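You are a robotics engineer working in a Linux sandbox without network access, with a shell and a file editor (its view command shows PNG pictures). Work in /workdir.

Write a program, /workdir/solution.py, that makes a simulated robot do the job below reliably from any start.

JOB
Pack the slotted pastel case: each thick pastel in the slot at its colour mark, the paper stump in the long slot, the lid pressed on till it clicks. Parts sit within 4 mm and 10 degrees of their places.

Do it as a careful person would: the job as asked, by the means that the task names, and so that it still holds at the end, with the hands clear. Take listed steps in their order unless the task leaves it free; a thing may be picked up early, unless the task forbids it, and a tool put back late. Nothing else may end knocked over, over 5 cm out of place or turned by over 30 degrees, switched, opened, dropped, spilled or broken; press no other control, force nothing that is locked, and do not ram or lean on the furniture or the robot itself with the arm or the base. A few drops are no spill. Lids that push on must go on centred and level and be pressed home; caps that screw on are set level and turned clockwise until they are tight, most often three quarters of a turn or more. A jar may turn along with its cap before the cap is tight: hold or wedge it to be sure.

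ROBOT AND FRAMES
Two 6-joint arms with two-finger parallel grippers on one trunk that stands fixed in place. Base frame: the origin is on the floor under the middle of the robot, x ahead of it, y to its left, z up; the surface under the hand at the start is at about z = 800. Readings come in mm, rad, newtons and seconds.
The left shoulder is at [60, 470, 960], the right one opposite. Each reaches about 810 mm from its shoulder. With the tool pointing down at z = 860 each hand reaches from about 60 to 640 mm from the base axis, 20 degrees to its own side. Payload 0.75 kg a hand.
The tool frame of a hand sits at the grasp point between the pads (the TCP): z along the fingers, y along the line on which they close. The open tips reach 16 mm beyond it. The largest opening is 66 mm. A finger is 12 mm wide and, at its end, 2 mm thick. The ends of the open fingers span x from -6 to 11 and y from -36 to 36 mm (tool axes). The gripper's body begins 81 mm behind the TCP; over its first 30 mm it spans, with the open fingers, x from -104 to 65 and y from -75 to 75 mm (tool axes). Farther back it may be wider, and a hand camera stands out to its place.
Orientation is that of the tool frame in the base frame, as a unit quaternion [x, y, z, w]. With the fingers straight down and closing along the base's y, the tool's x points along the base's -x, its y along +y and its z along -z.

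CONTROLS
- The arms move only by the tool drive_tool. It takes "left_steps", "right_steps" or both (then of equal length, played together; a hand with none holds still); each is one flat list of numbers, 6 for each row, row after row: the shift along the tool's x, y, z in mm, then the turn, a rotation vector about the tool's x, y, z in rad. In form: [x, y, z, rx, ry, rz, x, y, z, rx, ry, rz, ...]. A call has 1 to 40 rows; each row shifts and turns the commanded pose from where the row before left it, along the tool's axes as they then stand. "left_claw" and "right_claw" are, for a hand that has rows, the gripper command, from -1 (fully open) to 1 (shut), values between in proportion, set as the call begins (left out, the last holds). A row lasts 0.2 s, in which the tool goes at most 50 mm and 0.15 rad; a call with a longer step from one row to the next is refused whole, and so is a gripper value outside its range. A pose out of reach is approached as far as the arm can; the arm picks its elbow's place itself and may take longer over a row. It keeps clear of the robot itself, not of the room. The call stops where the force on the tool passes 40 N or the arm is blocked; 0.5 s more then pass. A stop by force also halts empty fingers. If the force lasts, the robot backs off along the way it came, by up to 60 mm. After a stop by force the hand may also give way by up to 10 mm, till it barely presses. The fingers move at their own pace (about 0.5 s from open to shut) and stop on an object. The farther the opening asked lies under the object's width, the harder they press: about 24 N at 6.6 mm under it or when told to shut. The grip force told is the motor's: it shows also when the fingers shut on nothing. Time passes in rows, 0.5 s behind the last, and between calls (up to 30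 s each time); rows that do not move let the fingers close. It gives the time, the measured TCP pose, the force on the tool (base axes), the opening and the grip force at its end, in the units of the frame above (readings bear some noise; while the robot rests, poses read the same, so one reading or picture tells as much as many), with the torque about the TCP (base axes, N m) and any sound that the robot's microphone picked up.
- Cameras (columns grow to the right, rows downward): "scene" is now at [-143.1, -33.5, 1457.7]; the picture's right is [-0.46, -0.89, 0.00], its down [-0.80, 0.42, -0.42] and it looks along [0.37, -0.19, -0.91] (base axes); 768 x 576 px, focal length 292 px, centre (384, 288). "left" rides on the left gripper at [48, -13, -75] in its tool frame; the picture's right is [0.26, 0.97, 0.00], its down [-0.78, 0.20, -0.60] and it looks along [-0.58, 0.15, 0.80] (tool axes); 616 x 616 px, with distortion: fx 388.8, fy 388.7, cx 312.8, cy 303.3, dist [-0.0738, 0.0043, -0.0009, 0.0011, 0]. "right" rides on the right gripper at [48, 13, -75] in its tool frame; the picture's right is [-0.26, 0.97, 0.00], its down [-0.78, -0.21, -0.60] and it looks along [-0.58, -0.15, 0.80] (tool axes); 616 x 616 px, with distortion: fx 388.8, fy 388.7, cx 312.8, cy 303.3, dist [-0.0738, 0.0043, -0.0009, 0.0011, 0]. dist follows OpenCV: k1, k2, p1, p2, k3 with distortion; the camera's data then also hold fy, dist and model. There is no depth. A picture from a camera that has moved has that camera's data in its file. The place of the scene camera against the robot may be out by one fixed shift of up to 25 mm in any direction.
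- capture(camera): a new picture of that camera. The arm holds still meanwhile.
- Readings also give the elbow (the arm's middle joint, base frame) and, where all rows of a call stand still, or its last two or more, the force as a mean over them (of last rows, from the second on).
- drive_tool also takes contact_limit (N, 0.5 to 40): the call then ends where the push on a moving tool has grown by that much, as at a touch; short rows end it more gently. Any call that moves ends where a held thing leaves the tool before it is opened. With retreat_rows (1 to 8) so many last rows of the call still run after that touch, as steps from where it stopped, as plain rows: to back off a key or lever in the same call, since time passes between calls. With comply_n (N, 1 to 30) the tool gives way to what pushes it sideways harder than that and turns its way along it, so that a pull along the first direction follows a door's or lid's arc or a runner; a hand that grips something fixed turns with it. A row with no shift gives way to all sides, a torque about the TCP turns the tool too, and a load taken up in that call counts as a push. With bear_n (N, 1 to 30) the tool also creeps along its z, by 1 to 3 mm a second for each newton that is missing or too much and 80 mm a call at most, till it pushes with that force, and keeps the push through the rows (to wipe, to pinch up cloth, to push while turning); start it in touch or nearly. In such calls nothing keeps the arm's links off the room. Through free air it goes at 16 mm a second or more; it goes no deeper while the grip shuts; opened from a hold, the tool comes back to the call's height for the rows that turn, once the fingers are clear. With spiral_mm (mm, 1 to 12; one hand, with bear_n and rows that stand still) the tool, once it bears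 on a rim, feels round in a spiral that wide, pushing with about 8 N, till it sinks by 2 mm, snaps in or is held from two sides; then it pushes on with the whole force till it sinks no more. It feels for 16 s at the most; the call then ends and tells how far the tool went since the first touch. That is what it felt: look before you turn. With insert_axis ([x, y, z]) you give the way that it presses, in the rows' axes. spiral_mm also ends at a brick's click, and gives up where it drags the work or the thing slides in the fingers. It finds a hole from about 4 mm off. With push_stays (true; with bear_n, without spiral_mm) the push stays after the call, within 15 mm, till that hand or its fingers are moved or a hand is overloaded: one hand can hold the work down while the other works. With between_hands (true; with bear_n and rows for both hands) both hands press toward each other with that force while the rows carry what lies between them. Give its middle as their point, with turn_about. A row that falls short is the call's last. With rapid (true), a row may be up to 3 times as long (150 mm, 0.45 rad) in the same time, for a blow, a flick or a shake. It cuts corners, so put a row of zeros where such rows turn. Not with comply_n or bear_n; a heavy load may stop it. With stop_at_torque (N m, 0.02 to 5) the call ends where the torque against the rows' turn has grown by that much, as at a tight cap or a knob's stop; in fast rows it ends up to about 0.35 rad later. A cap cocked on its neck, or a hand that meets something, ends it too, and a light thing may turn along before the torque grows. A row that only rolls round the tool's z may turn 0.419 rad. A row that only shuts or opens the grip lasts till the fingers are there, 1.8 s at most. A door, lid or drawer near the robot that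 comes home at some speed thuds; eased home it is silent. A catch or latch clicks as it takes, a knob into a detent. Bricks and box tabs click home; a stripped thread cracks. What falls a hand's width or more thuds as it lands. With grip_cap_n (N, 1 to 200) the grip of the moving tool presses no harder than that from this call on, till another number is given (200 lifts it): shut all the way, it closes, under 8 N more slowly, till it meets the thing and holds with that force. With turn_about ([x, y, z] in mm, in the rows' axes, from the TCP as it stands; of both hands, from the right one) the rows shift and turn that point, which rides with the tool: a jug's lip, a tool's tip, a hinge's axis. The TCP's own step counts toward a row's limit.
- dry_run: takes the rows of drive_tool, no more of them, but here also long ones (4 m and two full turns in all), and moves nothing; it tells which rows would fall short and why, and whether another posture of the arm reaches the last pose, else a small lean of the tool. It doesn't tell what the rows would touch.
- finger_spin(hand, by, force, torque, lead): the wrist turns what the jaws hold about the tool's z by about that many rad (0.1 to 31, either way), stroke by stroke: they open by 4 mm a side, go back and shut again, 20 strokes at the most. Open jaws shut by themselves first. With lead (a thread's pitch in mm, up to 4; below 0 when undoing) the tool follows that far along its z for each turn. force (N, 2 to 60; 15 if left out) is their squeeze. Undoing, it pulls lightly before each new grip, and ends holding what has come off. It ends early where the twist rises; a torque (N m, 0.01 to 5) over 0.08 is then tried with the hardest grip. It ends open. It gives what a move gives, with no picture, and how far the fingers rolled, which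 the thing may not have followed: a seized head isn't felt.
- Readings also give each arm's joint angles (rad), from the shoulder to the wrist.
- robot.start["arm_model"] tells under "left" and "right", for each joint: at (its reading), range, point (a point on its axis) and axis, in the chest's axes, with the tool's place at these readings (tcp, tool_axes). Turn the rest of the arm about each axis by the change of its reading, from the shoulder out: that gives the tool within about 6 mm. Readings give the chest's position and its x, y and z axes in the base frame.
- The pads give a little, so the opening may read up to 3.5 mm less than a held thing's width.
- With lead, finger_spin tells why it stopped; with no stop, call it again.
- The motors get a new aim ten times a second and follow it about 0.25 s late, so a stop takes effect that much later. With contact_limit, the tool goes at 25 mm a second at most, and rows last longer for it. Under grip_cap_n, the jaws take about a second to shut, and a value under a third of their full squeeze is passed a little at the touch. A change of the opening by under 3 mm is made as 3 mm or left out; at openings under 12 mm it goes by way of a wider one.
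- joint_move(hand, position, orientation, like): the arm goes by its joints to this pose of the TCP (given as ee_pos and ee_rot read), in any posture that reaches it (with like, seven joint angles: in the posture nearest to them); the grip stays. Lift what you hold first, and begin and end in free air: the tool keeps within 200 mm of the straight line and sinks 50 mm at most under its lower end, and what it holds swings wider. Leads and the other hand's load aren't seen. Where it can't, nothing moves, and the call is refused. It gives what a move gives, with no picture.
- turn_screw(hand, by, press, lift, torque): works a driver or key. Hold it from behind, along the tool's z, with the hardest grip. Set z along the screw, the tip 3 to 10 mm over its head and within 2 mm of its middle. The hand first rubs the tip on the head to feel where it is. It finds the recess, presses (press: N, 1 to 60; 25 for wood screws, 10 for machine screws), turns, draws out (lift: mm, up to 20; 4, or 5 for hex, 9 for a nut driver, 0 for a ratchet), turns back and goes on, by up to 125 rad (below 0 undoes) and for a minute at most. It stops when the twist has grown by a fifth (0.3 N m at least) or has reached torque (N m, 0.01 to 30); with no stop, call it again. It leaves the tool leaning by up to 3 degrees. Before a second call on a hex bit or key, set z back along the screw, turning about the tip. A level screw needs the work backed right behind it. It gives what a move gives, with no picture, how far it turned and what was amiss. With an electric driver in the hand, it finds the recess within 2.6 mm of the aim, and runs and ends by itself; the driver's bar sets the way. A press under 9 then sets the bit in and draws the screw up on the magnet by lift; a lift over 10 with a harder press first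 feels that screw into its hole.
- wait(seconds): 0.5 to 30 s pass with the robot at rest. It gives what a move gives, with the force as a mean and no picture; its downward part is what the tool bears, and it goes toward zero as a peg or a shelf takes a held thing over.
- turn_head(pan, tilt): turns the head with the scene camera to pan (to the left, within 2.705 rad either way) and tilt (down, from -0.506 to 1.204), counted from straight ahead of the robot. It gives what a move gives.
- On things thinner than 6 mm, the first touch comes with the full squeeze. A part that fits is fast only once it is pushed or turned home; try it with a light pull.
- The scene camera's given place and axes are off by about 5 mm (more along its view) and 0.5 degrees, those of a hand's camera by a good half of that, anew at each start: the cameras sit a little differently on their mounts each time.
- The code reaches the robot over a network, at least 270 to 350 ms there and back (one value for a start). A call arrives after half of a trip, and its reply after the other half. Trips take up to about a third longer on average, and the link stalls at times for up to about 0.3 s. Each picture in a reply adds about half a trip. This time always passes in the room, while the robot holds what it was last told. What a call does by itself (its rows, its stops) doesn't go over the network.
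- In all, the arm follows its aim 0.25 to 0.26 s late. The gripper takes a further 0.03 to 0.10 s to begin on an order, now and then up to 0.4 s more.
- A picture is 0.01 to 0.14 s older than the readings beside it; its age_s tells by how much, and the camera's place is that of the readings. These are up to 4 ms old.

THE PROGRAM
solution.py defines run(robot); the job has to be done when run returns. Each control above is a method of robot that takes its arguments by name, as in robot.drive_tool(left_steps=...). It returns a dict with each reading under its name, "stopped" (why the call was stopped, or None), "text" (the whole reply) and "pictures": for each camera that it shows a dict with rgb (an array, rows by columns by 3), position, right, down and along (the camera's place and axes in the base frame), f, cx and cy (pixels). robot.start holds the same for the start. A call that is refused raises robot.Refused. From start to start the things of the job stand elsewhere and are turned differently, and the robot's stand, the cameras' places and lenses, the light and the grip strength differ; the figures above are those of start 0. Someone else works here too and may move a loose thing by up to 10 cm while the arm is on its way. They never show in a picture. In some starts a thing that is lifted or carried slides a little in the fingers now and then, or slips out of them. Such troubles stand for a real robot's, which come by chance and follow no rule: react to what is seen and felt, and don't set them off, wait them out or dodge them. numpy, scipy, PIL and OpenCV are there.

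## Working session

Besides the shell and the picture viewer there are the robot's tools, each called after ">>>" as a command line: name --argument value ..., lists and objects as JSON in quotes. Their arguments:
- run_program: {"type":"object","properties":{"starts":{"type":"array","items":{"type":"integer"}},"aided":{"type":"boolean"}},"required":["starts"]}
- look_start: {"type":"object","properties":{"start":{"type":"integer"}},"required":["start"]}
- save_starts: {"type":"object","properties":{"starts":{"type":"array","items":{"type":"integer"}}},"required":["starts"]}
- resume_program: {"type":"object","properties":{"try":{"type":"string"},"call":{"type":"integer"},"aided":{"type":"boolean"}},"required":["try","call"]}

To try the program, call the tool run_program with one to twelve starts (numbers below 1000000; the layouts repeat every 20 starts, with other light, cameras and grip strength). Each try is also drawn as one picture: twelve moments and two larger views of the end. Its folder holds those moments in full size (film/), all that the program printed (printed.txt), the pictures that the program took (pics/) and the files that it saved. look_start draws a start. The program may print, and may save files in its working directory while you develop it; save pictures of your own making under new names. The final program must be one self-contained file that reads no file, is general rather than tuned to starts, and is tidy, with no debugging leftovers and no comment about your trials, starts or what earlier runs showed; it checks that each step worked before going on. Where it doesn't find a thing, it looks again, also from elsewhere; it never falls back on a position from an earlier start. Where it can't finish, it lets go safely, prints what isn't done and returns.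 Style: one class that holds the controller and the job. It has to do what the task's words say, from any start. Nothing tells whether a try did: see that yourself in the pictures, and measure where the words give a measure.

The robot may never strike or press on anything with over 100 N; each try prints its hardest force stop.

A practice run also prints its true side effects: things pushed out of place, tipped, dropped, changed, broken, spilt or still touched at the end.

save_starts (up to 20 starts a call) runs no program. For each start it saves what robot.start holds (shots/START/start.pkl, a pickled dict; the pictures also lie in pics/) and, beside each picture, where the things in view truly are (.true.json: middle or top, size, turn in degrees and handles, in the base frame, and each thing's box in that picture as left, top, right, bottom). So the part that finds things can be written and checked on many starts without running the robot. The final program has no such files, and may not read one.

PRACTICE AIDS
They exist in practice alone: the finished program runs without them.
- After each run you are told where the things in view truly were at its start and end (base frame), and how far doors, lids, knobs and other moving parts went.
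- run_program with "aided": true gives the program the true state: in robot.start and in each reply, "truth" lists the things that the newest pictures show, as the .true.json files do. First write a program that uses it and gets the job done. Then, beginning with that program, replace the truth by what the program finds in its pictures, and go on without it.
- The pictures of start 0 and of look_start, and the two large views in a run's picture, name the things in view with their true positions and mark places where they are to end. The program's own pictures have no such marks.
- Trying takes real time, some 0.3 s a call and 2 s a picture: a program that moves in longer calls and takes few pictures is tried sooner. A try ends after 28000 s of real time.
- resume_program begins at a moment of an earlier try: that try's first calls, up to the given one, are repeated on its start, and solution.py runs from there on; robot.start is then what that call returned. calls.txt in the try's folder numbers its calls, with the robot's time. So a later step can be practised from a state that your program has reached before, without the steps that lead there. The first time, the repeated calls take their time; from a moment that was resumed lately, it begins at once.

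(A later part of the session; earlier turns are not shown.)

```bash
cd /workdir && cat src/a_geometry.py
```

```text
"""Pack the slotted pastel case: twelve pastels, the paper stump, then the lid.

The arms' readings are off by degrees, so each hand calibrates itself: edge models of the case,
the board, the lid and the fingers are fitted to its pictures, and a Kalman filter keeps the joint
offsets, the camera mounts and the places of these things.  Pastels and the stump ("rods") are found
by their outlines and told apart by their colours.  Lengths are in mm, angles in rad.
"""
from itertools import product
from types import SimpleNamespace

import cv2
import numpy as np
from scipy.optimize import linear_sum_assignment
from scipy.spatial.transform import Rotation

HANDS = ("left", "right")
SIDE = {"left": 1, "right": -1}
OTHER = {"left": "right", "right": "left"}
X, Y, Z = np.eye(3)

# The robot.
JOINTS = [0, 1, 3, 4, 5, 6]
FRICTION = np.array([1.9, 10.7, 6.3, 2.2, 3.5, 2.0]) / 1000   # a little under each joint's dead band
FINGERS_DOWN = np.diag([-1.0, 1.0, -1.0])
FULL_OPENING = 66.0
TIP = np.array([3.1, 0.0, 17.0])       # middle between the finger ends, in the tool frame
TIP_HALF_WIDTH, TIP_THICKNESS = 4.9, 1.5
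WIDENING, THICKENING = 0.21, 0.425     # growth of a finger per mm back from its end
BODY = np.array(list(product((-104, 65), (-75, 75), (-81, -111))), float)
MAX_STRETCH = 592.0                    # shoulder to wrist

# The things, each in its own frame: x along its long side, z up from the table.
TABLE_Z = 800.0
CASE_HALF, LIP_HALF, CASE_INNER = (137.0, 75.5), (130.9, 69.2), (128.3, 66.5)
FOOT_Z, SHOULDER_Z, LIP_Z, FOAM_Z, LABEL_Z = 3.5, 15.6, 21.0, 16.0, 16.6
LABEL_X, LABEL_HALF = (-123.8, 88.0), 14.1
MARK_HALF, MARK_Y = 14.55, (5.8, 13.3)
SLOT_X, SLOT_Y, LONG_SLOT_X, SEAT_Z = 36.0 * np.arange(-3, 3), 40.3, 108.0, 17.0
BOARD_HALF, BOARD_Z, RIB_Z, GROOVE_Z = (140.0, 75.0), 6.0, 10.0, 14.0
GROOVE_X = np.array([-119.5, -78.0, -39.0, 0.0, 39.0, 78.0, 117.0])
LID_Z, LID_SEAT_Z, HANDLE_HALF, HANDLE_Z = 20.0, 17.0, (34.6, 7.45), 43.0
PASTEL_HALF, STUMP_HALF, RADIUS, ROUNDING = 23.3, 64.0, 8.1, 2.0
STUMP_BODY, STUMP_APEX = 38.0, 66.0

# Where a thing has to be for the arm that works on it: middle and half sizes.
REACH = {"board": ((430, 210), (200, 280)), "case": ((430, -100), (200, 280)), "lid": ((430, -420), (200, 240))}

# The colour marks as printed on the case's label, row by row from its pale end.
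MARKS = {1: ("white", "grey", "teal", "blue", "purple", "black"),
         -1: ("cream", "yellow", "pink", "orange", "red", "brown")}
STUMP = "stump"
NAMES = MARKS[1] + MARKS[-1] + (STUMP,)

# Places where a rod can lie along y: the thing, and the rod's middle in its frame.
SLOTS = {name: ("case", (x, row * SLOT_Y, SEAT_Z)) for row in MARKS for name, x in zip(MARKS[row], SLOT_X)}
SLOTS[STUMP] = ("case", (LONG_SLOT_X, 0.0, SEAT_Z))
GROOVES = [("board", (x, y, GROOVE_Z)) for x in GROOVE_X for y in (-37.0, 37.0, 0.0)]

# Colours as lightness and two hues (see `tones`), each against the board's.
TONES = {"white": (0.19, -0.04, -0.19), "grey": (-0.15, -0.03, -0.17), "teal": (-0.55, -1.38, -0.06),
         "blue": (-0.64, -0.6, -1.14), "purple": (-0.69, 0.66, -1.17), "black": (-1.15, 0.05, -0.09),
         "cream": (0.09, 0.01, 0.05), "yellow": (-0.25, 0.09, 1.3), "pink": (-0.09, 0.5, -0.21),
         "orange": (-0.52, 0.85, 0.91), "red": (-0.86, 1.7, 0.1), "brown": (-1.03, 0.68, 0.37),
         STUMP: (-0.15, 0.03, -0.11)}
FOAM_TONE = (-0.45, 0.03, -0.07)
SURE = 0.42                            # an outline so like a rod's needs no second look
BOARD_SAMPLES = np.array(list(product(np.arange(-134, 135, 4), np.arange(-70, 71, 4), [BOARD_Z])))
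FOAM_SAMPLES = np.array([(rib + x, row * y, FOAM_Z) for rib, x, row, y
                         in product(SLOT_X + 18, (-3, 0, 3), MARKS, np.arange(22, 59, 4))])

# Handling the rods.
GRIP_FORCE, GRIP_DEPTH = 14.0, 5.0     # the open fingers pass a rod's axis by this much at most
PASS_X, PASS_HEIGHT, PASS_ROLL, PASS_OFFSET, PASS_DEPTH = 420.0, 62.0, 0.96, 11.5, 7.0
HOVER, CARRY_HEIGHT = 35.0, 60.0
PICK_CLEARANCE, DROP_CLEARANCE = 1.5, 2.2   # under the finger ends
SINK = 2.5                             # half shut, the fingers go this much deeper
ATTEMPTS = 5
LID_HAND, LID_GRIP_Z, LID_LIFT = "right", 32.0, 22.0

# Where each unknown stands in the filter's state.
STATE = {"left": np.arange(0, 12), "right": np.arange(12, 24), "case": np.arange(24, 27),
         "board": np.arange(27, 30), "lid": np.arange(30, 33), "table": np.arange(33, 34)}
ARM_SPREAD = [0.015, 0.02, 0.015, 0.03, 0.03, 0.08, 3.0, 3.0, 5.0, 0.003, 0.003, 0.003]
ARM_DRIFT = [0.0003] * 6 + [0.0] * 6
PLAY = [0.35] * 3 + [0.002] * 3        # what the offsets leave unexplained in one picture


class Setback(Exception):
    """A step has not worked; the robot has to look round again."""


# ---------------------------------------------------------------- geometry

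def turn(vector):
    return cv2.Rodrigues(np.asarray(vector, float))[0]


def turn_vector(rotation):
    return Rotation.from_matrix(rotation).as_rotvec()


def unit(vectors):
    return vectors / np.maximum(np.linalg.norm(vectors, axis=-1, keepdims=True), 1e-9)


def pose(rotation, position):
    result = np.eye(4)
    result[:3, :3], result[:3, 3] = rotation, position
    return result


def invert(frame):
    return pose(frame[:3, :3].T, -frame[:3, :3].T @ frame[:3, 3])


def apply(frame, points):
    return np.asarray(points, float) @ frame[:3, :3].T + frame[:3, 3]


def shifted(frame, shift):
    return pose(frame[:3, :3], frame[:3, 3] + shift)


def twist(six):
    return pose(turn(six[3:]), six[:3])


def untwist(frame):
    return np.r_[frame[:3, 3], turn_vector(frame[:3, :3])]


def pose_error(goal, actual):
    """Shift and turn, in base axes, that lead from one pose to another."""
    return np.r_[goal[:3, 3] - actual[:3, 3], turn_vector(goal[:3, :3] @ actual[:3, :3].T)]


def advanced(frame, change):
    return pose(turn(change[3:]) @ frame[:3, :3], frame[:3, 3] + change[:3])


def heading(axis):
    return np.arctan2(axis[1], axis[0])


def frame_along(axis):
    """Axes with x along the given one and y level."""
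    across = unit(np.cross(Z, axis))
    return np.c_[axis, across, np.cross(axis, across)]


def grip_axes(axis, pitch=0.0, roll=0.0):
    """Tool axes that close across an axis; the fingers lean along it by pitch, round it by roll."""
    return frame_along(axis) @ turn(roll * X) @ turn(-pitch * Y) @ FINGERS_DOWN


def make_grip(offset, pitch, depth=GRIP_DEPTH):
    """A rod's middle and axis in the tool frame when it is held off its middle by leaning fingers."""
    axis, down = np.array([[-np.cos(pitch), 0, np.sin(pitch)], [np.sin(pitch), 0, np.cos(pitch)]])
    return SimpleNamespace(centre=TIP - depth * down - offset * axis, axis=axis)


def tool_for(grip, centre, axis, roll=0.0):
    """The tool pose that has a gripped rod lie with this middle and axis."""
    axes = frame_along(axis) @ turn(roll * X) @ frame_along(grip.axis @ FINGERS_DOWN).T @ FINGERS_DOWN
    return pose(axes, centre - axes @ grip.centre)


def backed(tool, distance):
    return shifted(tool, -distance * tool[:3, 2])


def claw(opening):
    return float(np.clip(1 - 2 * opening / FULL_OPENING, -1, 1))


# ---------------------------------------------------------------- pictures

def camera_pose(picture):
    axes = np.array([picture["right"], picture["down"], picture["along"]], float).T
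    return pose(Rotation.from_matrix(axes).as_matrix(), picture["position"])


def project(picture, points):
    """Pixels of points given in the camera's frame."""
    depth = np.maximum(points[..., 2], 1.0)
    x, y = points[..., 0] / depth, points[..., 1] / depth
    k1, k2, p1, p2, _ = picture.get("dist", [0] * 5)
    r2 = np.minimum(x * x + y * y, 2.5)
    gain = 1 + k1 * r2 + k2 * r2 * r2
    column = picture["f"] * (x * gain + 2 * p1 * x * y + p2 * (r2 + 2 * x * x)) + picture["cx"]
    row = picture.get("fy", picture["f"]) * (y * gain + p1 * (r2 + 2 * y * y) + 2 * p2 * x * y)
    return np.stack([column, row + picture["cy"]], -1)


def sample(image, pixels):
    """Bilinear values of an image at an array of pixels with two leading dimensions."""
    return cv2.remap(image, np.clip(pixels, -9, 9999).astype(np.float32), None, cv2.INTER_LINEAR)


def tones(rgb):
    """Lightness and two hues on a log scale, on which shadows change little but the lightness."""
    red, green, blue = np.moveaxis(np.log(np.asarray(rgb, np.float32) + 12), -1, 0)
    return np.stack([(red + green + blue) / 3, 1.5 * (red - green), 1.5 * (green - blue)], -1)


def make_view(picture, camera, hand=None):
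    """A picture with what the fits need: smoothed colours, edge channels, a map of unhidden pixels."""
    rgb = cv2.GaussianBlur(picture["rgb"].astype(np.float32), (0, 0), 0.7)
    channels = np.dstack([rgb[..., 0] - 0.7 * rgb[..., 2], rgb.mean(2), rgb.min(2), 50 * np.log(rgb.mean(2) + 15)])
    clear = np.pad(np.ones(np.subtract(rgb.shape[:2], 6), np.float32), 3)
    return SimpleNamespace(picture=picture, camera=camera, hand=hand, rgb=rgb, channels=channels, clear=clear,
                           tones=tones(rgb), palette=None)


def hide(view, points, margin=5):
    """Mark as hidden what lies behind the hull of points given in the camera's frame."""
    hull = cv2.convexHull(project(view.picture, points).astype(np.int32))
    cv2.fillConvexPoly(view.clear, hull, 0)
    cv2.polylines(view.clear, [hull], True, 0, 2 * margin)


def finger_points(side, opening, backs):
    """Corners of a finger's cross-sections at some distances from its end, in the tool frame."""
    return TIP + np.array([[end * (TIP_HALF_WIDTH + WIDENING * back),
                            side * (opening / 2 + outer * (TIP_THICKNESS + THICKENING * back)), -back]
                           for back, end, outer in product(backs, (-1, 1), (0, 1))])


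def carriage_points(side, opening):
    return np.array([[x, side * (opening / 2 + y), z] for x, y, z in product((-12, 25), (4, 70), (-30, -55))])


def top_view(view, frame, height, half, scale):
    """The plane at a height in a frame, seen from above (columns along x, rows along y), and what shows of it."""
    xs, ys = (np.arange(-h, h + scale / 2, scale) for h in half)
    points = apply(invert(view.camera) @ frame, np.dstack([*np.meshgrid(xs, ys), np.full((len(ys), len(xs)), height)]))
    pixels = project(view.picture, points)
    blur = 0.4 * scale * view.picture["f"] / abs(view.camera[2, 3] - frame[2, 3])
    rgb = cv2.GaussianBlur(view.rgb, (0, 0), blur) if blur > 0.9 else view.rgb
    return sample(rgb, pixels), ((sample(view.clear, pixels) > 0.99) & (points[..., 2] > 1)).astype(np.float32)


# ---------------------------------------------------------------- edge models

WOOD, BRIGHT, WHITE, DIM = range(4)


def edge_model(segments):
    """Points along segments (start, end, direction from light to dark, channel, spacing)."""
    parts = []
    for start, end, darker, channel, spacing in segments:
        start, run = np.asarray(start, float), np.subtract(end, start)
        count = max(1, round(np.linalg.norm(run) / spacing))
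        points = start + np.outer((np.arange(count) + 0.5) / count, run)
        parts.append(np.c_[points, np.tile(np.r_[unit(run), darker, channel], (count, 1))])
    table = np.vstack(parts)
    return SimpleNamespace(points=table[:, :3], along=table[:, 3:6], darker=table[:, 6:9], channel=table[:, 9].astype(int))


def box_outline(eye, half, foot, top, channel, spacing=5.0, inward=False):
    """A box's outline from an eye: the foot of the sides that face it, the top of the others."""
    segments = []
    for (axis, run), side in product(((0, 1), (1, 0)), (-1, 1)):
        outward = side * np.eye(3)[axis]
        middle = outward * half[axis] + Z * (foot if side * eye[axis] > half[axis] else top)
        reach = np.eye(3)[run] * (half[run] - 3)
        segments.append((middle - reach, middle + reach, -outward if inward else outward, channel, spacing))
    return segments


def case_edges(eye):
    def spread(segment):
        return (segment[0] - eye) @ segment[2] / (eye[2] - segment[0][2])

    segments = [max(pair, key=spread) for pair in zip(box_outline(eye, CASE_HALF, FOOT_Z, SHOULDER_Z, WOOD),
                                                      box_outline(eye, LIP_HALF, LIP_Z, LIP_Z, WOOD))]
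    label = LABEL_Z * Z
    for x, side in product(SLOT_X[:5] + 18, (-1, 1)):
        rib = label + [x, side * LABEL_HALF, 0]
        segments.append((rib - 4 * X, rib + 4 * X, side * Y, BRIGHT, 2))
    for x, side, half in ((LABEL_X[0], -1, 11), (LABEL_X[1], 1, 3)):
        segments.append((label + [x, -half, 0], label + [x, half, 0], side * X, BRIGHT, 2))
    for column, row in ((2, 1), (3, 1), (4, 1), (5, 1), (3, -1), (4, -1), (5, -1)):
        mark = label + SLOT_X[column] * X
        segments.append((mark + [-12, row * MARK_Y[0], 0], mark + [12, row * MARK_Y[0], 0], row * Y, WHITE, 4))
        for side in (-1, 1) if column < 5 else (-1,):
            end = mark + side * MARK_HALF * X
            segments.append((end + 7 * row * Y, end + 12 * row * Y, -side * X, WHITE, 1.25))
    return edge_model(segments)


def board_edges(eye):
    return edge_model(box_outline(eye, BOARD_HALF, 0, BOARD_Z, DIM))


def lid_edges(eye):
    return edge_model(box_outline(eye, CASE_HALF, 0, LID_Z - 1, WOOD)
                      + box_outline(eye, HANDLE_HALF, LID_Z, HANDLE_Z, BRIGHT, 3, inward=True))


def held_lid_edges(eye):
    """From so near, the handle shows both its foot and its rounded top."""
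    segments = box_outline(eye, CASE_HALF, 0, LID_Z - 1, WOOD)
    for foot in (LID_Z, HANDLE_Z - 1.5):
        handle = box_outline(eye, HANDLE_HALF, foot, HANDLE_Z - 0.6, BRIGHT, 1.0, inward=True)
        segments += handle[:2] + [(*side[:-1], 4.0) for side in handle[2:]]
    return edge_model(segments)


def finger_edges(_):
    segments = []
    for side in (-1, 1):
        end = TIP + side * FULL_OPENING / 2 * Y
        segments.append((end - 4 * X, end + 4 * X, -Z, BRIGHT, 1.3))
        far, near = end - TIP_HALF_WIDTH * X, end + [TIP_HALF_WIDTH, side * TIP_THICKNESS, 0]
        for corner, run, darker in ((far, np.array([-WIDENING, 0, -1]), X),
                                    (near, np.array([WIDENING, side * THICKENING, -1]), -X - side * Y)):
            segments.append((corner + 2 * run, corner + 30 * run, darker, BRIGHT, 2))
    return edge_model(segments)


EDGES = {"case": case_edges, "board": board_edges, "lid": lid_edges}


def find_edges(view, camera, model, reach, clear):
    """Look across each model point for its edge: which points show, their pixels, normals and offsets."""
    local = invert(camera)
    points = apply(local, model.points)
    pixels = project(view.picture, points)
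    shown = np.flatnonzero((points[:, 2] > 10) & (sample(clear, pixels[None])[0] > 0.99))
    if not len(shown):
        return shown, pixels[:0], pixels[:0], np.zeros(0), np.zeros(0, bool)
    points, pixels = points[shown], pixels[shown]
    along, darker = (project(view.picture, points + 0.1 * direction[shown] @ local[:3, :3].T) - pixels
                     for direction in (model.along, model.darker))
    along = unit(along)
    normal = along[:, ::-1] * [-1, 1]
    normal *= np.where((darker * normal).sum(1) < 0, -1, 1)[:, None]
    steps = np.arange(-reach - 1, reach + 1.1, 0.5)
    line = pixels[:, None] + steps[:, None] * normal[:, None]
    profile = sum(sample(view.channels, line + side * along[:, None]) for side in (-1, 0, 1)) / 3
    rows = np.arange(len(shown))
    profile = profile[rows, :, model.channel[shown]]
    fall = (profile[:, :-2] - profile[:, 2:]) * np.exp(-0.25 * (steps[1:-1] / reach) ** 2)
    fall *= sample(clear, line)[:, 1:-1] > 0.99
    peak = np.clip(fall.argmax(1), 1, fall.shape[1] - 2)
    before, best, after = (fall[rows, peak + k] for k in (-1, 0, 1))
    offset = steps[1:-1][peak] + 0.25 * np.clip((before - after) / np.minimum(before - 2 * best + after, -1e-6), -2, 2)
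    return shown, pixels, normal, offset, best > 4


def fit_edges(view, edges_of, camera_of, prior, spread, reaches, start=None, clear=None, near=180.0):
    """Fit the unknowns that place the camera in a model's frame, from their prior and its covariance.

    Nearer than `near`, the model's own faults outweigh the picture's grain.
    """
    value, weight = np.array(prior if start is None else start, float), np.linalg.inv(spread)
    probes = np.diag(np.minimum(0.1 * np.sqrt(np.diag(spread)), 1e-3))
    for reach in reaches:
        camera = camera_of(value)
        model = edges_of(camera[:3, 3])
        shown, pixels, normal, offset, found = find_edges(view, camera, model, reach, view.clear if clear is None else clear)
        slopes = np.stack([((project(view.picture, apply(invert(camera_of(value + probe)), model.points[shown])) - pixels)
                            * normal).sum(1) / probe.sum() for probe in probes], 1)
        step = np.zeros(len(value))
        slack = np.maximum(1, near / apply(invert(camera), model.points[shown])[:, 2])
        for scale in np.array([0.5, 0.3, 0.2, 0.15, 0.15]) * reach:
            trust = found / (slack ** 2 + ((offset - slopes @ step) / max(scale, 0.5)) ** 2) / max(1.0, reach / 4) ** 2
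            information = weight + slopes.T @ (slopes * trust[:, None])
            step = np.linalg.solve(information, slopes.T @ (offset * trust) + weight @ (prior - value))
        value = value + step
    agree = found & (abs(offset - slopes @ step) < 1.3 * slack)
    outline, groups = np.isin(model.channel[shown], (WOOD, DIM)), [model.darker[shown] @ way > 0.7 for way in (X, -X, Y, -Y)]
    groups = [group & outline for group in groups] + [group & (model.channel[shown] == WHITE) for group in groups]
    sides = np.array([group.sum() >= 7 for group in groups])
    return SimpleNamespace(value=value, spread=np.linalg.inv(information), camera=camera_of(value),
                           shown=len(shown), count=int(agree.sum()),
                           share=min((agree[group].mean() for group, seen in zip(groups, sides) if seen), default=0.0),
                           corner=sides[:2].any() and sides[2:4].any(), sides=sides[:4].sum(),
                           surprise=float((value - prior) @ weight @ (value - prior)))


def fit_held_lid(view, camera, lid):
    """The lid's frame in the tool's: about where it was, unless its edges clearly show that it has slid."""
    def moved(value):
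        return lid @ pose(np.eye(3), LID_GRIP_Z * Z) @ twist(value) @ pose(np.eye(3), -LID_GRIP_Z * Z)

    def fit(doubt, reaches, start=None):
        return fit_edges(view, held_lid_edges, lambda value: invert(moved(value)) @ camera, np.zeros(6),
                         np.diag(np.square(doubt)), reaches, start)

    fits = [fit((1, 0.4, 0.7, 0.004, 0.008, 0.004), (8, 5, 3))]
    fits += [fit((6, 0.6, 3, 0.01, 0.05, 0.01), (20, 12, 8, 5, 3), (slide, 0, 0, 0, tilt, 0))
             for slide, tilt in product((0, -5, 5, -10, 10), (0, -0.06, 0.06))]
    best = max(fits, key=lambda fit: fit.count - 0.3 * fit.surprise + 11 * (fit is fits[0]))
    return moved(best.value) if best.count > 0.55 * best.shown else None


def label_runs_right(view, camera):
    """Whether the case, seen by a camera placed in its frame, has its pale marks at the end where they belong."""
    pale = np.array(list(product(SLOT_X[:3], (-9.5, 9.5), [LABEL_Z])))[:, None] + np.outer((-8, 0, 8), X)
    pixels = project(view.picture, apply(invert(camera), np.stack([pale, pale * [-1, 1, 1]]).reshape(2, -1, 3)))
    shown, (first, last) = (sample(view.clear, pixels) > 0.99).all(0), sample(view.tones, pixels)[..., 0]
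    return shown.sum() >= 4 and np.median((first - last)[shown]) > 0.1


def plan_of(name, scale):
    """A rough picture of a thing on the dark table, from above, and the area that counts."""
    xs = np.arange(-180, 180 + scale / 2, scale)
    x, y = np.meshgrid(xs, xs)

    def inside(half, middle=(0, 0)):
        return (abs(x - middle[0]) < half[0]) & (abs(y - middle[1]) < half[1])

    plan = np.zeros((*x.shape, 3), np.float32) + np.float32([45, 38, 30])
    plan[inside(CASE_HALF)] = (225, 215, 180) if name == "board" else (215, 155, 85)
    if name == "board":
        for groove, row in product(GROOVE_X[1:], (-37, 37)):
            plan[inside((9, PASTEL_HALF), (groove, row))] = (150, 130, 105)
    if name == "lid":
        plan[inside(HANDLE_HALF)] = (105, 65, 45)
    if name == "case":
        plan[inside(CASE_INNER)] = (100, 95, 78)
        plan[inside((np.ptp(LABEL_X) / 2, LABEL_HALF), (np.mean(LABEL_X), 0))] = (240, 232, 210)
        plan[inside((54, LABEL_HALF), (36, 0)) & (abs(y) > MARK_Y[0])] = (140, 105, 110)
    return plan_channels(plan, name), inside(np.add(CASE_HALF, 14)).astype(np.float32)


def plan_channels(rgb, name):
    """What plans are matched by: light and warmth, for the pale board mostly its contrast with the table."""
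    light, warmth = rgb.mean(2) / 255, (rgb[..., 0] - rgb[..., 2]) / 255
    if name == "board":
        light, warmth = 0.5 * np.log(2 * light + 0.2), 0.1 * warmth / (light + 0.1)
    return cv2.GaussianBlur(np.dstack([light, warmth]), (0, 0), 0.7)


def match_plan(view, name, middle, half, count=3, scale=4.0):
    """Best places (score, x, y, yaw) of a thing in a view, by correlation with its plan."""
    image, seen = top_view(view, pose(np.eye(3), middle), 12.0, np.add(half, 180), scale)
    image = plan_channels(image, name) * seen[..., None]
    plan, area = plan_of(name, scale)
    planes, squares, centre = cv2.split(image), (image * image).sum(2), (len(area) - 1) / 2

    def correlate(picture, pattern):
        return cv2.matchTemplate(picture, pattern, cv2.TM_CCORR)

    places = []
    for yaw in np.radians(np.arange(-180, 180 if name == "case" else 0, 6)):
        spin = cv2.getRotationMatrix2D((centre, centre), -np.degrees(yaw), 1)
        mask = cv2.warpAffine(area, spin, area.shape)
        pattern = cv2.warpAffine(plan, spin, area.shape)
        total = np.maximum(correlate(seen, mask), 1)
        both = correlate(image, pattern * mask[..., None])
        own, theirs = correlate(squares, mask), correlate(seen, (pattern * pattern).sum(2) * mask)
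        for plane, colour in zip(planes, cv2.split(pattern)):
            a, b = correlate(plane, mask), correlate(seen, colour * mask)
            both, own, theirs = both - a * b / total, own - a * a / total, theirs - b * b / total
        score = both / np.sqrt(np.maximum(own, 0.003 * total) * np.maximum(theirs, 0.003 * total))
        score *= np.minimum(1, total / area.sum() / 0.7) ** 0.5
        for _ in range(2):
            _, peak, _, spot = cv2.minMaxLoc(score)
            places.append((peak, *(middle[:2] - half + scale * np.array(spot)), yaw))
            cv2.circle(score, spot, round(28 / scale), -1, -1)
    best = []
    for place in sorted(places, reverse=True):
        if all(np.hypot(*np.subtract(place[1:3], kept[1:3])) > 25 or np.cos(place[3] - kept[3]) < 0.95 for kept in best):
            best.append(place)
    return best[:count]
```

```bash
cd /workdir && cat src/b_rods.py
```

```text
# ---------------------------------------------------------------- rods in pictures

PIECE_WEIGHTS = np.repeat([1, 1.5], [8, 4])


def rod_outline(eye, centres, axes, half):
    """Outline points and outward directions of many rods from one eye: (rod, piece, point, xyz).

    Four pieces run along each side, then two across each end.
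    """
    axis, toward = axes[:, None, None], (eye - centres)[:, None, None]
    along = (toward * axis).sum(-1, keepdims=True)
    up, near = unit(toward - along * axis), RADIUS / np.linalg.norm(toward - along * axis, axis=-1, keepdims=True)
    side, signs = np.cross(axis, up), np.float32([-1, 1])[:, None, None]
    flank = near * up + signs.repeat(4, 0) * np.sqrt(np.maximum(1 - near ** 2, 0)) * side
    body = STUMP_BODY if half == STUMP_HALF else half - ROUNDING
    sides = np.tile(np.linspace(-body, body, 16, dtype=np.float32), 2).reshape(8, 4, 1) * axis + RADIUS * flank
    signs, across = signs.repeat(2, 0), np.tile(np.linspace(-0.75, 0.75, 8, dtype=np.float32), 2).reshape(4, 4, 1)
    if half == STUMP_HALF:
        width, taper = abs(across) + 0.15, STUMP_APEX - body
        rise = np.clip((STUMP_APEX - signs * along) * near / taper, -0.9, 0.9)
        radial = rise * up + np.sign(across) * np.sqrt(1 - rise ** 2) * side
        ends = signs * (STUMP_APEX - taper * width) * axis + RADIUS * width * radial
        outward = unit(taper * radial + signs * RADIUS * axis) * np.ones_like(width)
    else:
        rim, height = np.sign(half - signs * along) * up, np.sqrt(1 - across ** 2)
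        ends = signs * body * axis + (RADIUS - ROUNDING) * (height * rim + across * side)
        outward = unit(np.cross(toward - ends, height * side - across * rim))
        outward *= np.sign((outward * signs * axis).sum(-1, keepdims=True))
        ends += ROUNDING * outward
    return (centres[:, None, None] + np.concatenate([sides, ends], 1),
            np.concatenate([np.broadcast_to(flank, sides.shape), outward], 1))


def rod_face(eye, centres, axes, half, rows, lanes):
    """Points on the side of many rods that faces an eye: (rod, row, lane, xyz)."""
    axis, toward = axes[:, None, None], (eye - centres)[:, None, None]
    up = unit(toward - (toward * axis).sum(-1, keepdims=True) * axis)
    along = min(0.72 * half, 0.85 * STUMP_BODY) * np.linspace(-1, 1, rows, dtype=np.float32)[:, None, None]
    across = np.float32(lanes)[:, None]
    return centres[:, None, None] + along * axis + RADIUS * (np.sqrt(1 - across ** 2) * up + across * np.cross(axis, up))


def look_up(view, points):
    """The tones at an array of points in the camera's frame, and which of them are not behind the fingers."""
    pixels = project(view.picture, points).reshape(len(points), -1, 2)
    return sample(view.tones, pixels).reshape(points.shape), sample(view.free, pixels).reshape(points.shape[:-1]) > 0.99


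def roughness(view, centres, axes, half):
    """How uneven the faces of many rods, given in the camera's frame, look."""
    face, rows = look_up(view, rod_face(0, centres, axes, half, 10 if half == PASTEL_HALF else 22, (-0.45, 0, 0.45)))
    rows = rows.all(2)[:, 2:] & rows.all(2)[:, :-2]
    changes = (np.linalg.norm(np.diff(face[:, 1:].mean(2), axis=1), axis=-1) + abs(np.diff(face[..., 0], 2, axis=1)).mean(2)
               + 0.2 * abs(np.diff(face[:, 2:, :, 0], 2, axis=2))[..., 0])
    return ((changes * rows).sum(1) + 0.1) / (rows.sum(1) + 0.5)


def outline_evidence(view, camera, centres, axes, half, gap):
    """How well each outline piece of many rods stands out round a smooth inside (0 to 1), and whether it shows.

    On a held rod the fingers cast their shadows, so there the inside only has to match the view's palette.
    """
    local = invert(camera)
    centres, axes = np.float32(apply(local, centres)), np.float32(axes @ local[:3, :3].T)
    points, outward = rod_outline(0, centres, axes, half)
    edge, shown = look_up(view, np.stack([points + gap * outward, points - gap * outward], 2))
    contrast = np.minimum(np.linalg.norm((edge[:, :, 0] - edge[:, :, 1]).mean(2), axis=-1), 0.6)
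    unrest = 0.5 * np.linalg.norm(np.diff(edge[:, :, 1], 2, axis=2), axis=-1).mean(2)
    if view.palette is None:
        unrest += 2.5 * roughness(view, centres, axes, half)[:, None]
    else:
        inside, outside = (np.linalg.norm((look_up(view, points + step * outward)[0].mean(2)[:, :, None] - view.palette)
                                          * [0.5, 1, 1], axis=-1).min(2) for step in (-gap - 0.7, gap + 0.7))
        contrast, unrest = np.minimum(contrast, 0.1 + 3 * outside), unrest + 0.05 + 2 * inside
    return contrast / (contrast + 0.02 + unrest), shown.all((2, 3))


def outline_marks(sights, centres, axes, half, gap):
    """The evidence for the two sides and the two ends of many rods, and in how many views they show."""
    total, count = np.zeros((2, len(axes), 12))
    for view, camera in sights:
        inside = np.flatnonzero(sample(view.near_free, project(view.picture, apply(invert(camera), centres))[None])[0])
        if len(inside):
            evidence, shown = outline_evidence(view, camera, centres[inside], axes[inside], half, gap)
            total[inside] += evidence * shown
            count[inside] += shown
    total, count = (np.add.reduceat(values, [0, 4, 8, 10], 1) / [4, 4, 2, 2] for values in (total, count))
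    return (total + 0.06) / (count + 0.4), count


def likeness(marks, half):
    """How much like a rod an outline is.  A pastel shows mostly by its sides, the stump by its cones."""
    marks = np.concatenate([np.sort(marks[..., :2]), marks[..., 2:]], -1)
    weights = (0.3, 0.3, 0.2, 0.2) if half == PASTEL_HALF else (0.08, 0.32, 0.3, 0.3)
    return np.exp(np.log(marks + 0.1) @ weights) - 0.1


def fit_rod(sights, half, centre, axis, doubt, count=400):
    """The rod near a guess whose outline shows best in some views, each given with its camera's pose.

    The doubt is that along, across and above the guess, and that of its yaw and its tilt.
    """
    frame, noise = frame_along(axis), np.random.default_rng(0)
    mean, spread = np.zeros(5), np.eye(5)

    def rods(steps):
        steps = np.atleast_2d(steps) * doubt
        return centre + steps[:, :3] @ frame.T, unit(np.c_[np.ones(len(steps)), steps[:, 3:]]) @ frame.T

    for gap in (2.0, 1.7, 1.4, 1.1, 0.9, 0.8, 0.7):
        steps = noise.multivariate_normal(mean, spread, count)
        score = -0.08 * (steps ** 2).sum(1)
        for view, camera in sights:
            evidence, shown = outline_evidence(view, camera, *rods(steps), half, gap)
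            usual = (evidence * shown).sum(0) / np.maximum(shown.sum(0), 1)
            score += np.where(shown, evidence, usual) @ (PIECE_WEIGHTS * (shown.mean(0) > 0.7))
        best = steps[np.argsort(-score)[:count // 12]]
        mean, spread = best.mean(0), 1.3 * np.cov(best.T) + 0.1 * spread
    centres, axes = rods(mean)
    marks, seen = outline_marks(sights, centres, axes, half, 1.0)
    return SimpleNamespace(centre=centres[0], axis=axes[0], half=half, marks=marks[0], seen=seen[0],
                           likeness=likeness(marks[0], half), name=None, tone=None, support=None, examined=False, packed=False, stray=0.0, misses=0)


def fit_held_rod(view, camera, half, centre, axis):
    """The rod in the fingers: about where it was, unless its outline clearly shows that it has slid."""
    face = rod_face(camera[:3, 3], centre[None], axis[None], 0.75 * half, 8, (-0.7, -0.35, 0, 0.35, 0.7))
    view.free = view.near_free = np.ones_like(view.free)
    view.palette = look_up(view, apply(invert(camera), face))[0].reshape(-1, 3)
    fits = [fit_rod([(view, camera)], half, centre, axis, (1.5, 0.5, 0.8, 0.01, 0.02))]
    fits += [fit_rod([(view, camera)], half, centre + slide * axis, axis, (2.0, 0.5, 0.8, 0.01, 0.05), 250)
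             for slide in (0, -5, 5, -10, 10, -15, 15)]
    centres, axes = (np.array([getattr(fit, part) for fit in fits]) for part in ("centre", "axis"))
    evidence, shown = outline_evidence(view, camera, centres, axes, half, 0.5)
    gain = np.where(shown, evidence, 0.3) - np.where(shown[0], evidence[0], 0.6)
    gain = np.where(shown & shown[0], gain, np.minimum(gain, 0) * (shown | shown[0])) * PIECE_WEIGHTS
    slide, sides, ends = abs((centres - centre) @ axis), gain[:, :8].sum(1), gain[:, 8:].sum(1)
    gain = ends + np.where(slide > 3, np.minimum(sides, 0), sides)
    gain[1:] -= 0.55 + 0.03 * slide[1:]
    return fits[gain.argmax()]


def rod_tone(view, rod):
    """The mean tone of the shadier half of a rod's face, which no lamp burns out, and the other half's lightness."""
    face = rod_face(view.camera[:3, 3], rod.centre[None], rod.axis[None], rod.half, 12, np.linspace(-0.8, 0.8, 9))
    face, shown = look_up(view, apply(invert(view.camera), face[0]))
    face = face[shown.all(1)].reshape(-1, 3)
    if len(face) < 50:
        return None
    shady, bright = np.array_split(face[np.argsort(face[:, 0])], 2)
    return np.r_[shady.mean(0), bright[:, 0].mean()]


def scan_rods(sights, half, spots, count):
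    """The best rough guesses (middle, axis) for rods that lie at some of the spots."""
    yaws = np.arange(0, np.pi, np.radians(15 if half == PASTEL_HALF else 5))
    axes = np.c_[np.cos(yaws), np.sin(yaws), 0 * yaws]
    scores = likeness(np.array([outline_marks(sights, spots, np.tile(axis, (len(spots), 1)), half, 2.5)[0]
                                for axis in axes]), half)
    guesses = []
    for _ in range(count):
        turned, best = np.unravel_index(scores.argmax(), scores.shape)
        guesses.append((spots[best], axes[turned]))
        local = abs((spots - spots[best]) @ frame_along(axes[turned]))
        scores[np.ix_(abs(axes @ axes[turned]) > 0.8, (local[:, 0] < 0.5 * half) & (local[:, 1] < 7))] = -np.inf
    return guesses


def sights_of(views):
    return [(view, view.camera) for view in views]


def hide_rods(view, rods):
    for rod in rods:
        outline = rod_outline(view.camera[:3, 3], rod.centre[None], rod.axis[None], rod.half)[0]
        hide(view, apply(invert(view.camera), outline.reshape(-1, 3)), 3)


def rod_distance(one, other):
    """How near the axes of two rods come to each other."""
    first, second = (rod.centre + np.outer(np.linspace(-1, 1, 15) * (rod.half - RADIUS), rod.axis) for rod in (one, other))
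    return np.linalg.norm(first[:, None] - second, axis=2).min()


def half_length(name):
    return STUMP_HALF if name == STUMP else PASTEL_HALF


def colour_misfit(tone, name):
    """How far a tone lies from a rod's colour, in units of its usual scatter."""
    colour = np.array(TONES[name])
    scatter = [0.07, 0.04, 0.04] + 0.12 * abs(colour) + 0.07 * np.linalg.norm(colour) + 0.12 * (name == "black")
    return np.linalg.norm((tone[:3] - colour) / scatter)


def wrong_hue(tone, name):
    hue = np.array(TONES[name][1:])
    return np.linalg.norm(tone[1:3] - hue) > 0.45 + 0.35 * np.linalg.norm(hue)


def like_foam(tone):
    return np.linalg.norm(tone[1:3] - FOAM_TONE[1:]) < 0.3 and abs(tone[3] - FOAM_TONE[0]) < 0.29


def likeness_as(rod, name):
    """On the dark table the black pastel shows faintly all round, while a shadow has one or two strong edges."""
    return likeness(np.minimum(rod.marks, 0.36), rod.half) if name == "black" else rod.likeness


def merit(rod, name):
    """How likely it is, on a log scale, that something seen is the named rod rather than none."""
    if rod.tone is None or rod.half != half_length(name):
        return -99.0
    return ((likeness_as(rod, name) - 0.2) / 0.03 - 4 * np.log1p(colour_misfit(rod.tone, name) ** 2 / 6)
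            - min((rod.stray / 15) ** 2, 6))


def convincing(rod):
    if rod.stray > 15 or rod.misses or colour_misfit(rod.tone, rod.name) > 3.5:
        return False
    return likeness_as(rod, rod.name) > (0.275 if rod.examined and rod.name == "black" else 0.36 if rod.examined else SURE)


def name_rods(seen, names, settled):
    """Choose among things seen, apart from the settled rods, the ones that fit the names best."""
    kept = []
    for rod in sorted(seen, key=lambda rod: -max(merit(rod, name) + 3 * (name == STUMP) for name in NAMES)):
        if all(rod_distance(rod, other) > 12 for other in kept + settled):
            kept.append(rod)
    merits = np.reshape([max(merit(rod, name), 0) / (1 + rod.misses) for rod in kept for name in names], (len(kept), len(names)))
    chosen = [pair for pair in zip(*linear_sum_assignment(merits, maximize=True)) if merits[pair] > 0]
    for row, column in chosen:
        kept[row].name = names[column]
    return [kept[row] for row, _ in chosen]
```

```bash
cd /workdir && cat src/c_control.py
```

```text
# ---------------------------------------------------------------- the controller and the job

class PastelPacker:
    """Drives both arms, keeps track of what the cameras have seen, and packs the case."""

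    def __init__(self, robot):
        self.robot = robot
        self.reading = dict(robot.start)
        self.arms = {hand: self.describe_arm(hand) for hand in HANDS}
        self.state = np.zeros(34)
        self.state[STATE["table"]] = TABLE_Z
        self.spread = np.diag(np.square(ARM_SPREAD * 2 + [20, 20, 0.2] * 3 + [2.0]))
        self.rods = []             # the pastels and the stump, as far as they have been found
        self.misses = []           # where the fingers have shut on nothing
        self.heard = ""
        self.lid_closed = False
        self.far_limit = np.inf    # beyond this x stand tall things

    # ------------------------------------------------------------ the arms' geometry

    def describe_arm(self, hand):
        start, model = self.robot.start, self.robot.start["arm_model"][hand]
        chest = pose(np.array(start["chest axes"]).T, start["chest position"])
        tool = chest @ pose(Rotation.from_matrix(np.array(model["tool_axes"]).T).as_matrix(), model["tcp"])
        points = apply(chest, np.array(model["point"])[JOINTS])
        return SimpleNamespace(
            at=np.array(model["at"])[JOINTS], limits=np.array(model["range"])[JOINTS], points=points, tool=tool,
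            axes=unit(np.array(model["axis"])[JOINTS] @ chest[:3, :3].T), wrist=apply(invert(tool), points[4]),
            mount=invert(self.read_pose(hand)) @ camera_pose(start["pictures"][hand]),
            command=self.read_pose(hand), way=np.zeros(6), bias=np.zeros(6), grip=None, load=None)

    def read_pose(self, hand):
        return pose(Rotation.from_quat(self.reading[hand + "_ee_rot"]).as_matrix(), self.reading[hand + "_ee_pos"])

    def forward(self, hand, joints, slopes=False):
        """The tool's pose at these joint angles, and its Jacobian if asked for."""
        arm, frame, columns = self.arms[hand], np.eye(4), []
        for point, axis, angle in zip(arm.points, arm.axes, joints - arm.at):
            if slopes:
                columns.append((apply(frame, point), frame[:3, :3] @ axis))
            rotation = turn(axis * angle)
            frame = frame @ pose(rotation, point - rotation @ point)
        frame = frame @ arm.tool
        if not slopes:
            return frame
        points, axes = np.array(columns).transpose(1, 0, 2)
        return frame, np.c_[np.cross(axes, frame[:3, 3] - points), axes].T

    def inverse(self, hand, goal, joints):
        """Joint angles near the given ones that put the tool at a pose, or as near as they can."""
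        joints, scale = np.array(joints, float), np.array([1, 1, 1, 200, 200, 200])
        for _ in range(30):
            frame, slopes = self.forward(hand, joints, slopes=True)
            error, slopes = pose_error(goal, frame) * scale, slopes * scale[:, None]
            if abs(error).max() < 0.02:
                break
            step = np.linalg.solve(slopes.T @ slopes + 20 * np.eye(6), slopes.T @ error)
            joints += step * min(1, 0.4 / abs(step).max())
            joints[2] = max(joints[2], 0.4)
        return joints

    def joints(self, hand, read=None):
        """The motors' angles, worked out from the read pose, which is told more finely than they are."""
        told = np.array(self.reading[hand + "_joint angles"])[JOINTS]
        return self.inverse(hand, self.read_pose(hand) if read is None else read, told)

    def offsets(self, hand):
        return self.state[STATE[hand]][:6]

    def tool(self, hand):
        """Where the tool truly is."""
        return self.forward(hand, self.joints(hand) + self.offsets(hand))

    def mount(self, hand, errors=None):
        """The camera's true pose in the tool frame."""
        return self.arms[hand].mount @ twist((self.state[STATE[hand]] if errors is None else errors)[6:12])

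    def stretch(self, hand, tool):
        arm = self.arms[hand]
        return np.linalg.norm(apply(tool, arm.wrist) - arm.points[1])

    def frame(self, name):
        x, y, yaw = self.state[STATE[name]]
        return pose(turn(yaw * Z), [x, y, self.table])

    @property
    def table(self):
        return self.state[STATE["table"]][0]

    def opening(self, hand):
        return self.reading[hand + "_width"]

    # ------------------------------------------------------------ moving

    def drive(self, hand, commands, opening=None, **options):
        """Send the hand through commanded poses; returns why it was stopped, if it was."""
        arm, chain = self.arms[hand], [self.arms[hand].command]
        for command in commands:
            start, error = chain[-1], pose_error(command, chain[-1])
            count = int(1 + max(np.linalg.norm(error[:3]) / 48, np.linalg.norm(error[3:]) / 0.145))
            chain += [advanced(start, error * (k + 1) / count) for k in range(count)]
        if opening is not None:
            options[hand + "_claw"] = claw(opening)
        for first in range(0, len(chain) - 1, 40):
            rows = chain[first:first + 41]
            options[hand + "_steps"] = [float(v) for a, b in zip(rows, rows[1:]) for v in untwist(invert(a) @ b)]
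            reply = self.robot.drive_tool(**options)
            self.reading.update(reply)
            self.heard += str(reply.get("heard", ""))
            arm.command = rows[-1]
            if self.reading["stopped"]:
                arm.command, arm.way = self.read_pose(hand), np.zeros(6)
                return self.reading["stopped"]
        return None

    def route(self, hand, goals, speed):
        """Motor angles, row by row, along straight lines through true poses, easing in and out."""
        joints = self.joints(hand) + self.offsets(hand)
        here, rows = self.forward(hand, joints), [joints]
        for goal in goals:
            error = pose_error(goal, here)
            count = int(np.ceil(max(np.linalg.norm(error[:3]) / speed, np.linalg.norm(error[3:]) / 0.09, 0.1)))
            for part in np.arange(1, count + 1) / count:
                part -= 0.3 * np.sin(2 * np.pi * part) / (2 * np.pi)
                rows.append(self.inverse(hand, advanced(here, part * error), rows[-1]))
            here = goal
        return np.array(rows) - self.offsets(hand)

    def slack(self, hand):
        """How far each joint's command stands from its reading, apart from the lead against friction."""
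        arm, joints = self.arms[hand], self.joints(hand)
        return self.inverse(hand, arm.command, joints) - joints - arm.way * FRICTION

    def move(self, hand, *goals, speed=28.0, **options):
        """Move through true poses, each joint's command leading by its friction."""
        arm, rows, slack = self.arms[hand], self.route(hand, goals, speed), self.slack(hand)
        commands, gone = [], 0.0
        for before, row in zip(rows, rows[1:]):
            arm.way = np.clip(arm.way + (row - before) / 0.0012, -1, 1)
            gone = min(1.0, gone + abs(row - before).max() / 0.3)
            commands.append(self.forward(hand, row + slack + gone ** 2 * (arm.bias - slack) + arm.way * FRICTION))
        stopped = self.drive(hand, commands + commands[-1:] * 2, **options)
        if stopped:
            raise Setback(f"the {hand} arm was stopped: {stopped}")
        if gone > 0.9:
            arm.bias += 0.25 * np.clip(self.slack(hand) - arm.bias, -0.02, 0.02)

    def settle(self, hand, goal, within=0.7, tries=6):
        """Creep up on a true pose; returns the distance left."""
        for attempt in range(tries + 1):
            error = pose_error(goal, self.tool(hand))
            distance = np.linalg.norm(error[:3] * [1, 1, 0.7])
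            if attempt == tries or (distance < within and np.linalg.norm(error[3:]) < 0.02):
                return distance
            self.move(hand, goal)

    def set_fingers(self, hand, opening, **options):
        """Open or shut the fingers on the spot, and wait till they are there or have stopped on something."""
        for attempt in range(4):
            before = self.opening(hand)
            self.drive(hand, [self.arms[hand].command] * 2, opening, **options)
            if abs(self.opening(hand) - opening) < 2 or (attempt and abs(self.opening(hand) - before) < 1.5):
                return

    # ------------------------------------------------------------ looking and calibrating

    def look(self, hand, *names):
        """Take a picture with a hand's camera and fit the named things to it."""
        picture = self.robot.capture(camera=hand)["pictures"][hand]
        view = make_view(picture, None, hand)
        view.joints = self.joints(hand, camera_pose(picture) @ invert(self.arms[hand].mount))
        view.opening, view.fits = self.opening(hand), {}
        self.spread[STATE[hand], STATE[hand]] += np.square(ARM_DRIFT)
        self.place_camera(view)
        self.hide_hand(view)
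        self.hide_other_hand(view)
        view.free, view.near_free = view.clear.copy(), cv2.dilate(view.clear, np.ones((25, 25)))
        self.place_loads()
        hide_rods(view, self.rods)
        for name in names:
            self.track(view, name)
        return view

    def place_loads(self):
        for hand, arm in self.arms.items():
            if arm.load:
                tool = self.tool(hand)
                arm.load.centre, arm.load.axis, arm.load.support = apply(tool, arm.grip.centre), tool[:3, :3] @ arm.grip.axis, None

    def place_camera(self, view, play=np.zeros(6)):
        view.tool = self.forward(view.hand, view.joints + self.offsets(view.hand)) @ twist(play)
        view.camera = view.tool @ self.mount(view.hand)

    def hide_hand(self, view):
        local = invert(self.mount(view.hand))
        for side in (-1, 1):
            hide(view, apply(local, finger_points(side, view.opening, (0, 20, 40, 60))))
            hide(view, apply(local, carriage_points(side, view.opening)))

    def hide_other_hand(self, view):
        other = OTHER[view.hand]
        for side in (-1, 1):
            points = apply(invert(view.camera) @ self.tool(other), finger_points(side, self.opening(other), (0, 70)))
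            if points[:, 2].min() > 20:
                hide(view, points, 3)

    def absorb(self, index, value, spread):
        """Take a new estimate of some unknowns into the filter."""
        block = np.ix_(index, index)
        gain = self.spread[:, index] @ np.linalg.inv(self.spread[block])
        self.state += gain @ (value - self.state[index])
        self.spread += gain @ (spread - self.spread[block]) @ gain.T
        self.spread = (self.spread + self.spread.T) / 2

    def fit_thing(self, view, name, place=None, doubt=(0.2, 0.2, 0.001), start=None):
        """Fit a thing to a view, either at its known place or afresh near a given one."""
        index = np.r_[STATE[view.hand], STATE[name], STATE["table"]]
        prior, spread = np.r_[self.state[index], np.zeros(6)], np.diag(np.r_[np.zeros(16), np.square(PLAY)])
        spread[:16, :16] = self.spread[np.ix_(index, index)]
        if place is not None:
            prior[12:15], spread[12:15], spread[:, 12:15] = place, 0, 0
        spread[12:15, 12:15] += np.diag(np.square(doubt))

        def camera_of(value):
            thing = pose(turn(value[14] * Z), [value[12], value[13], value[15]])
            tool = self.forward(view.hand, view.joints + value[:6]) @ twist(value[16:])
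            return invert(thing) @ tool @ self.mount(view.hand, value)

        reaches = (10, 6, 4, 3) if doubt[0] < 1 else (24, 16, 10, 6, 4, 3)
        fit = fit_edges(view, EDGES[name], camera_of, prior, spread, reaches, start)
        fit.index, fit.prior_spread, fit.afresh = index, spread[:16, :16], place is not None
        fit.good = fit.count >= max(20, 0.6 * fit.shown) and fit.share > 0.3 and fit.surprise < 40
        return fit

    def accept(self, view, name, fit):
        if fit.afresh:
            self.spread[STATE[name]], self.spread[:, STATE[name]] = 0, 0
        self.spread[np.ix_(fit.index, fit.index)] = fit.prior_spread
        self.absorb(fit.index, fit.value[:16], fit.spread[:16, :16])
        self.place_camera(view, fit.value[16:])
        view.fits[name] = fit
        for rod in self.rods:
            if rod.support:
                frame = self.frame(rod.support)
                rod.centre, rod.axis = apply(frame, rod.local_centre), frame[:3, :3] @ rod.local_axis

    def track(self, view, name):
        """Fit a thing where it was, else where a nudge may have left it, else search the view for it."""
        fit = self.fit_thing(view, name)
        if not fit.good and fit.shown >= 25:
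            fit = self.fit_thing(view, name, doubt=(3, 3, 0.025))
            fit.good &= fit.count > min(0.85 * fit.shown, 70)
            found = None if fit.good else self.search(view, name)
            if found:
                unmoved = self.fit_thing(view, name, start=found.value)
                fit = unmoved if unmoved.good and unmoved.count > 0.9 * found.count else found
        if fit.good:
            self.accept(view, name, fit)

    def search(self, view, name):
        fits = [self.fit_thing(view, name, place[1:], (8, 8, 0.08))
                for place in match_plan(view, name, self.frame(name)[:3, 3], (120, 120))]
        fits = [fit for fit in fits if fit.good and fit.corner and fit.count >= 70
                and (fit.share > 0.6 or fit.count > 0.88 * fit.shown)
                and (name != "case" or label_runs_right(view, fit.camera))]
        return max(fits, key=lambda fit: fit.count ** 2 / fit.shown, default=None)

    def fit_fingers(self, view):
        """Find the camera's place on the hand from the outline of the open fingers."""
        index, everywhere = STATE[view.hand], np.ones_like(view.clear)
        prior, spread = self.state[index], self.spread[np.ix_(index, index)]
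        starts = [prior + np.r_[np.zeros(6), shift, np.zeros(3)] for shift in product((-4, 0, 4), (-4, 0, 4), (-8, 0, 8))]
        fits = [fit_edges(view, finger_edges, lambda value: self.mount(view.hand, value), prior, spread,
                          (14, 8, 4, 2), start, everywhere, 0) for start in starts]
        fit = max(fits, key=lambda fit: fit.count)
        if fit.count < 35 or fit.surprise > 25:
            return False
        self.absorb(index, fit.value, fit.spread)
        return True

    def viewpoint(self, hand, target, distance, pitch=-0.35, yaw=0.0, roll=0.0, ahead=-0.22):
        """A tool pose whose camera sees a point above the fingers; it leans outward as the reach demands."""
        arm, mount = self.arms[hand], self.mount(hand)
        outward = unit((target - arm.points[1]) * [1, 1, 0])
        for lean in np.arange(0, 1.2, 0.05):
            axes = turn(lean * np.cross(outward, Z)) @ grip_axes(turn(yaw * Z) @ X, pitch, roll)
            tool = pose(axes, target - axes @ apply(mount, distance * unit(np.array([0, ahead, 1]))))
            if self.stretch(hand, tool) < MAX_STRETCH - 15:
                break
        return tool

    def parking(self, hand):
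        return pose(FINGERS_DOWN, [320, 330 * SIDE[hand], self.table + 160])

    def travel(self, hand, goal, height=70.0, **options):
        """Go to a pose by a way that keeps the tool at least so high over the table."""
        floor, here = self.table + height, self.tool(hand)
        error = pose_error(goal, here)
        near = np.linalg.norm(error[:2]) < 25 and np.linalg.norm(error[3:]) < 0.5
        rise, drop = ([] if near or end[2, 3] > floor - 5 else [shifted(end, (floor - end[2, 3]) * Z)] for end in (here, goal))
        if np.linalg.norm(error[3:]) > 2.2:
            rise.append(pose(FINGERS_DOWN, np.maximum((here + goal)[:3, 3] / 2, [-999, -999, floor])))
        self.move(hand, *rise, *drop, goal, **options)

    def park(self, hand):
        if np.linalg.norm((self.parking(hand) - self.tool(hand))[:3, 3]) > 20:
            self.travel(hand, self.parking(hand), height=80)

    def overview(self, name):
        """Rough places of a thing from the scene camera."""
        picture = self.robot.capture(camera="scene")["pictures"]["scene"]
        view = make_view(picture, camera_pose(picture))
        middle, half = REACH[name]
        return match_plan(view, name, np.r_[middle, self.table], half)

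    def hover_over(self, hand, name, distance=290, pitch=-0.3, yaw=0.0):
        """Go to where the camera sees all of a thing; empty fingers open out of the way."""
        goal = self.viewpoint(hand, self.frame(name)[:3, 3], distance, pitch, yaw)
        self.travel(hand, goal, opening=None if self.arms[hand].grip else FULL_OPENING)

    def locate(self, hand, name):
        """Find a thing with a hand's camera, from several sides, led by the scene camera."""
        for _, *place in self.overview(name):
            self.state[STATE[name]] = place
            for side in ((290, -0.3, 0.0), (330, -0.1, 0.3), (270, -0.4, -0.3)):
                self.hover_over(hand, name, *side)
                view = self.look(hand)
                fit = self.search(view, name)
                if fit and fit.sides >= 3:
                    return self.accept(view, name, fit)
        raise Setback(f"the {name} was not found")

    def confirm(self, hand, name):
        """Make sure where a thing is, by a look at the whole of it."""
        self.park(OTHER[hand])
        self.hover_over(hand, name, 260, -0.2)
        fit = self.look(hand, name).fits.get(name)
        if not (fit and fit.corner):
            self.locate(hand, name)

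    def calibrate_camera(self, hand, backdrop):
        """Find the camera's place on the hand, with the fingers in front of something light."""
        for (_, x, y, yaw), shift in product(self.overview(backdrop), ([0, 40], [0, -40], [25, 0], [-25, 0])):
            target = apply(pose(turn(yaw * Z), [x, y, self.table]), [*shift, 10])
            self.travel(hand, self.viewpoint(hand, target, 200, pitch=-0.1, ahead=-0.17), opening=FULL_OPENING)
            if self.fit_fingers(self.look(hand)):
                return
        raise Setback(f"the {hand} fingers were not seen clearly")

    def calibrate_arm(self, hand, name, poses):
        """Learn an arm's errors by looking at a known thing from several sides."""
        for distance, pitch, yaw, roll in poses:
            middle = self.frame(name)[:3, 3]
            self.travel(hand, self.viewpoint(hand, middle, distance, pitch, yaw * SIDE[hand], roll * SIDE[hand]))
            self.look(hand, name)

    def prepare(self):
        """Find the case, the lid and the board, and calibrate both arms on them."""
        sides = ((230, 0.15, 0.4, 0.0), (220, -0.3, -0.3, -0.3), (200, 0.0, 0.0, -0.7))
        for hand in HANDS:
            self.park(hand)
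        self.calibrate_camera("right", "lid")
        self.locate("right", "case")
        self.calibrate_arm("right", "case", sides)
        self.locate("right", "lid")
        self.park("right")
        self.calibrate_camera("left", "board")
        self.locate("left", "board")
        self.calibrate_arm("left", "board", sides[:2])
        self.calibrate_arm("left", "case", ((240, -0.1, -0.3, -0.3), (200, 0.0, 0.0, -0.7)))
        self.far_limit = self.frame("board")[0, 3] + 240
```

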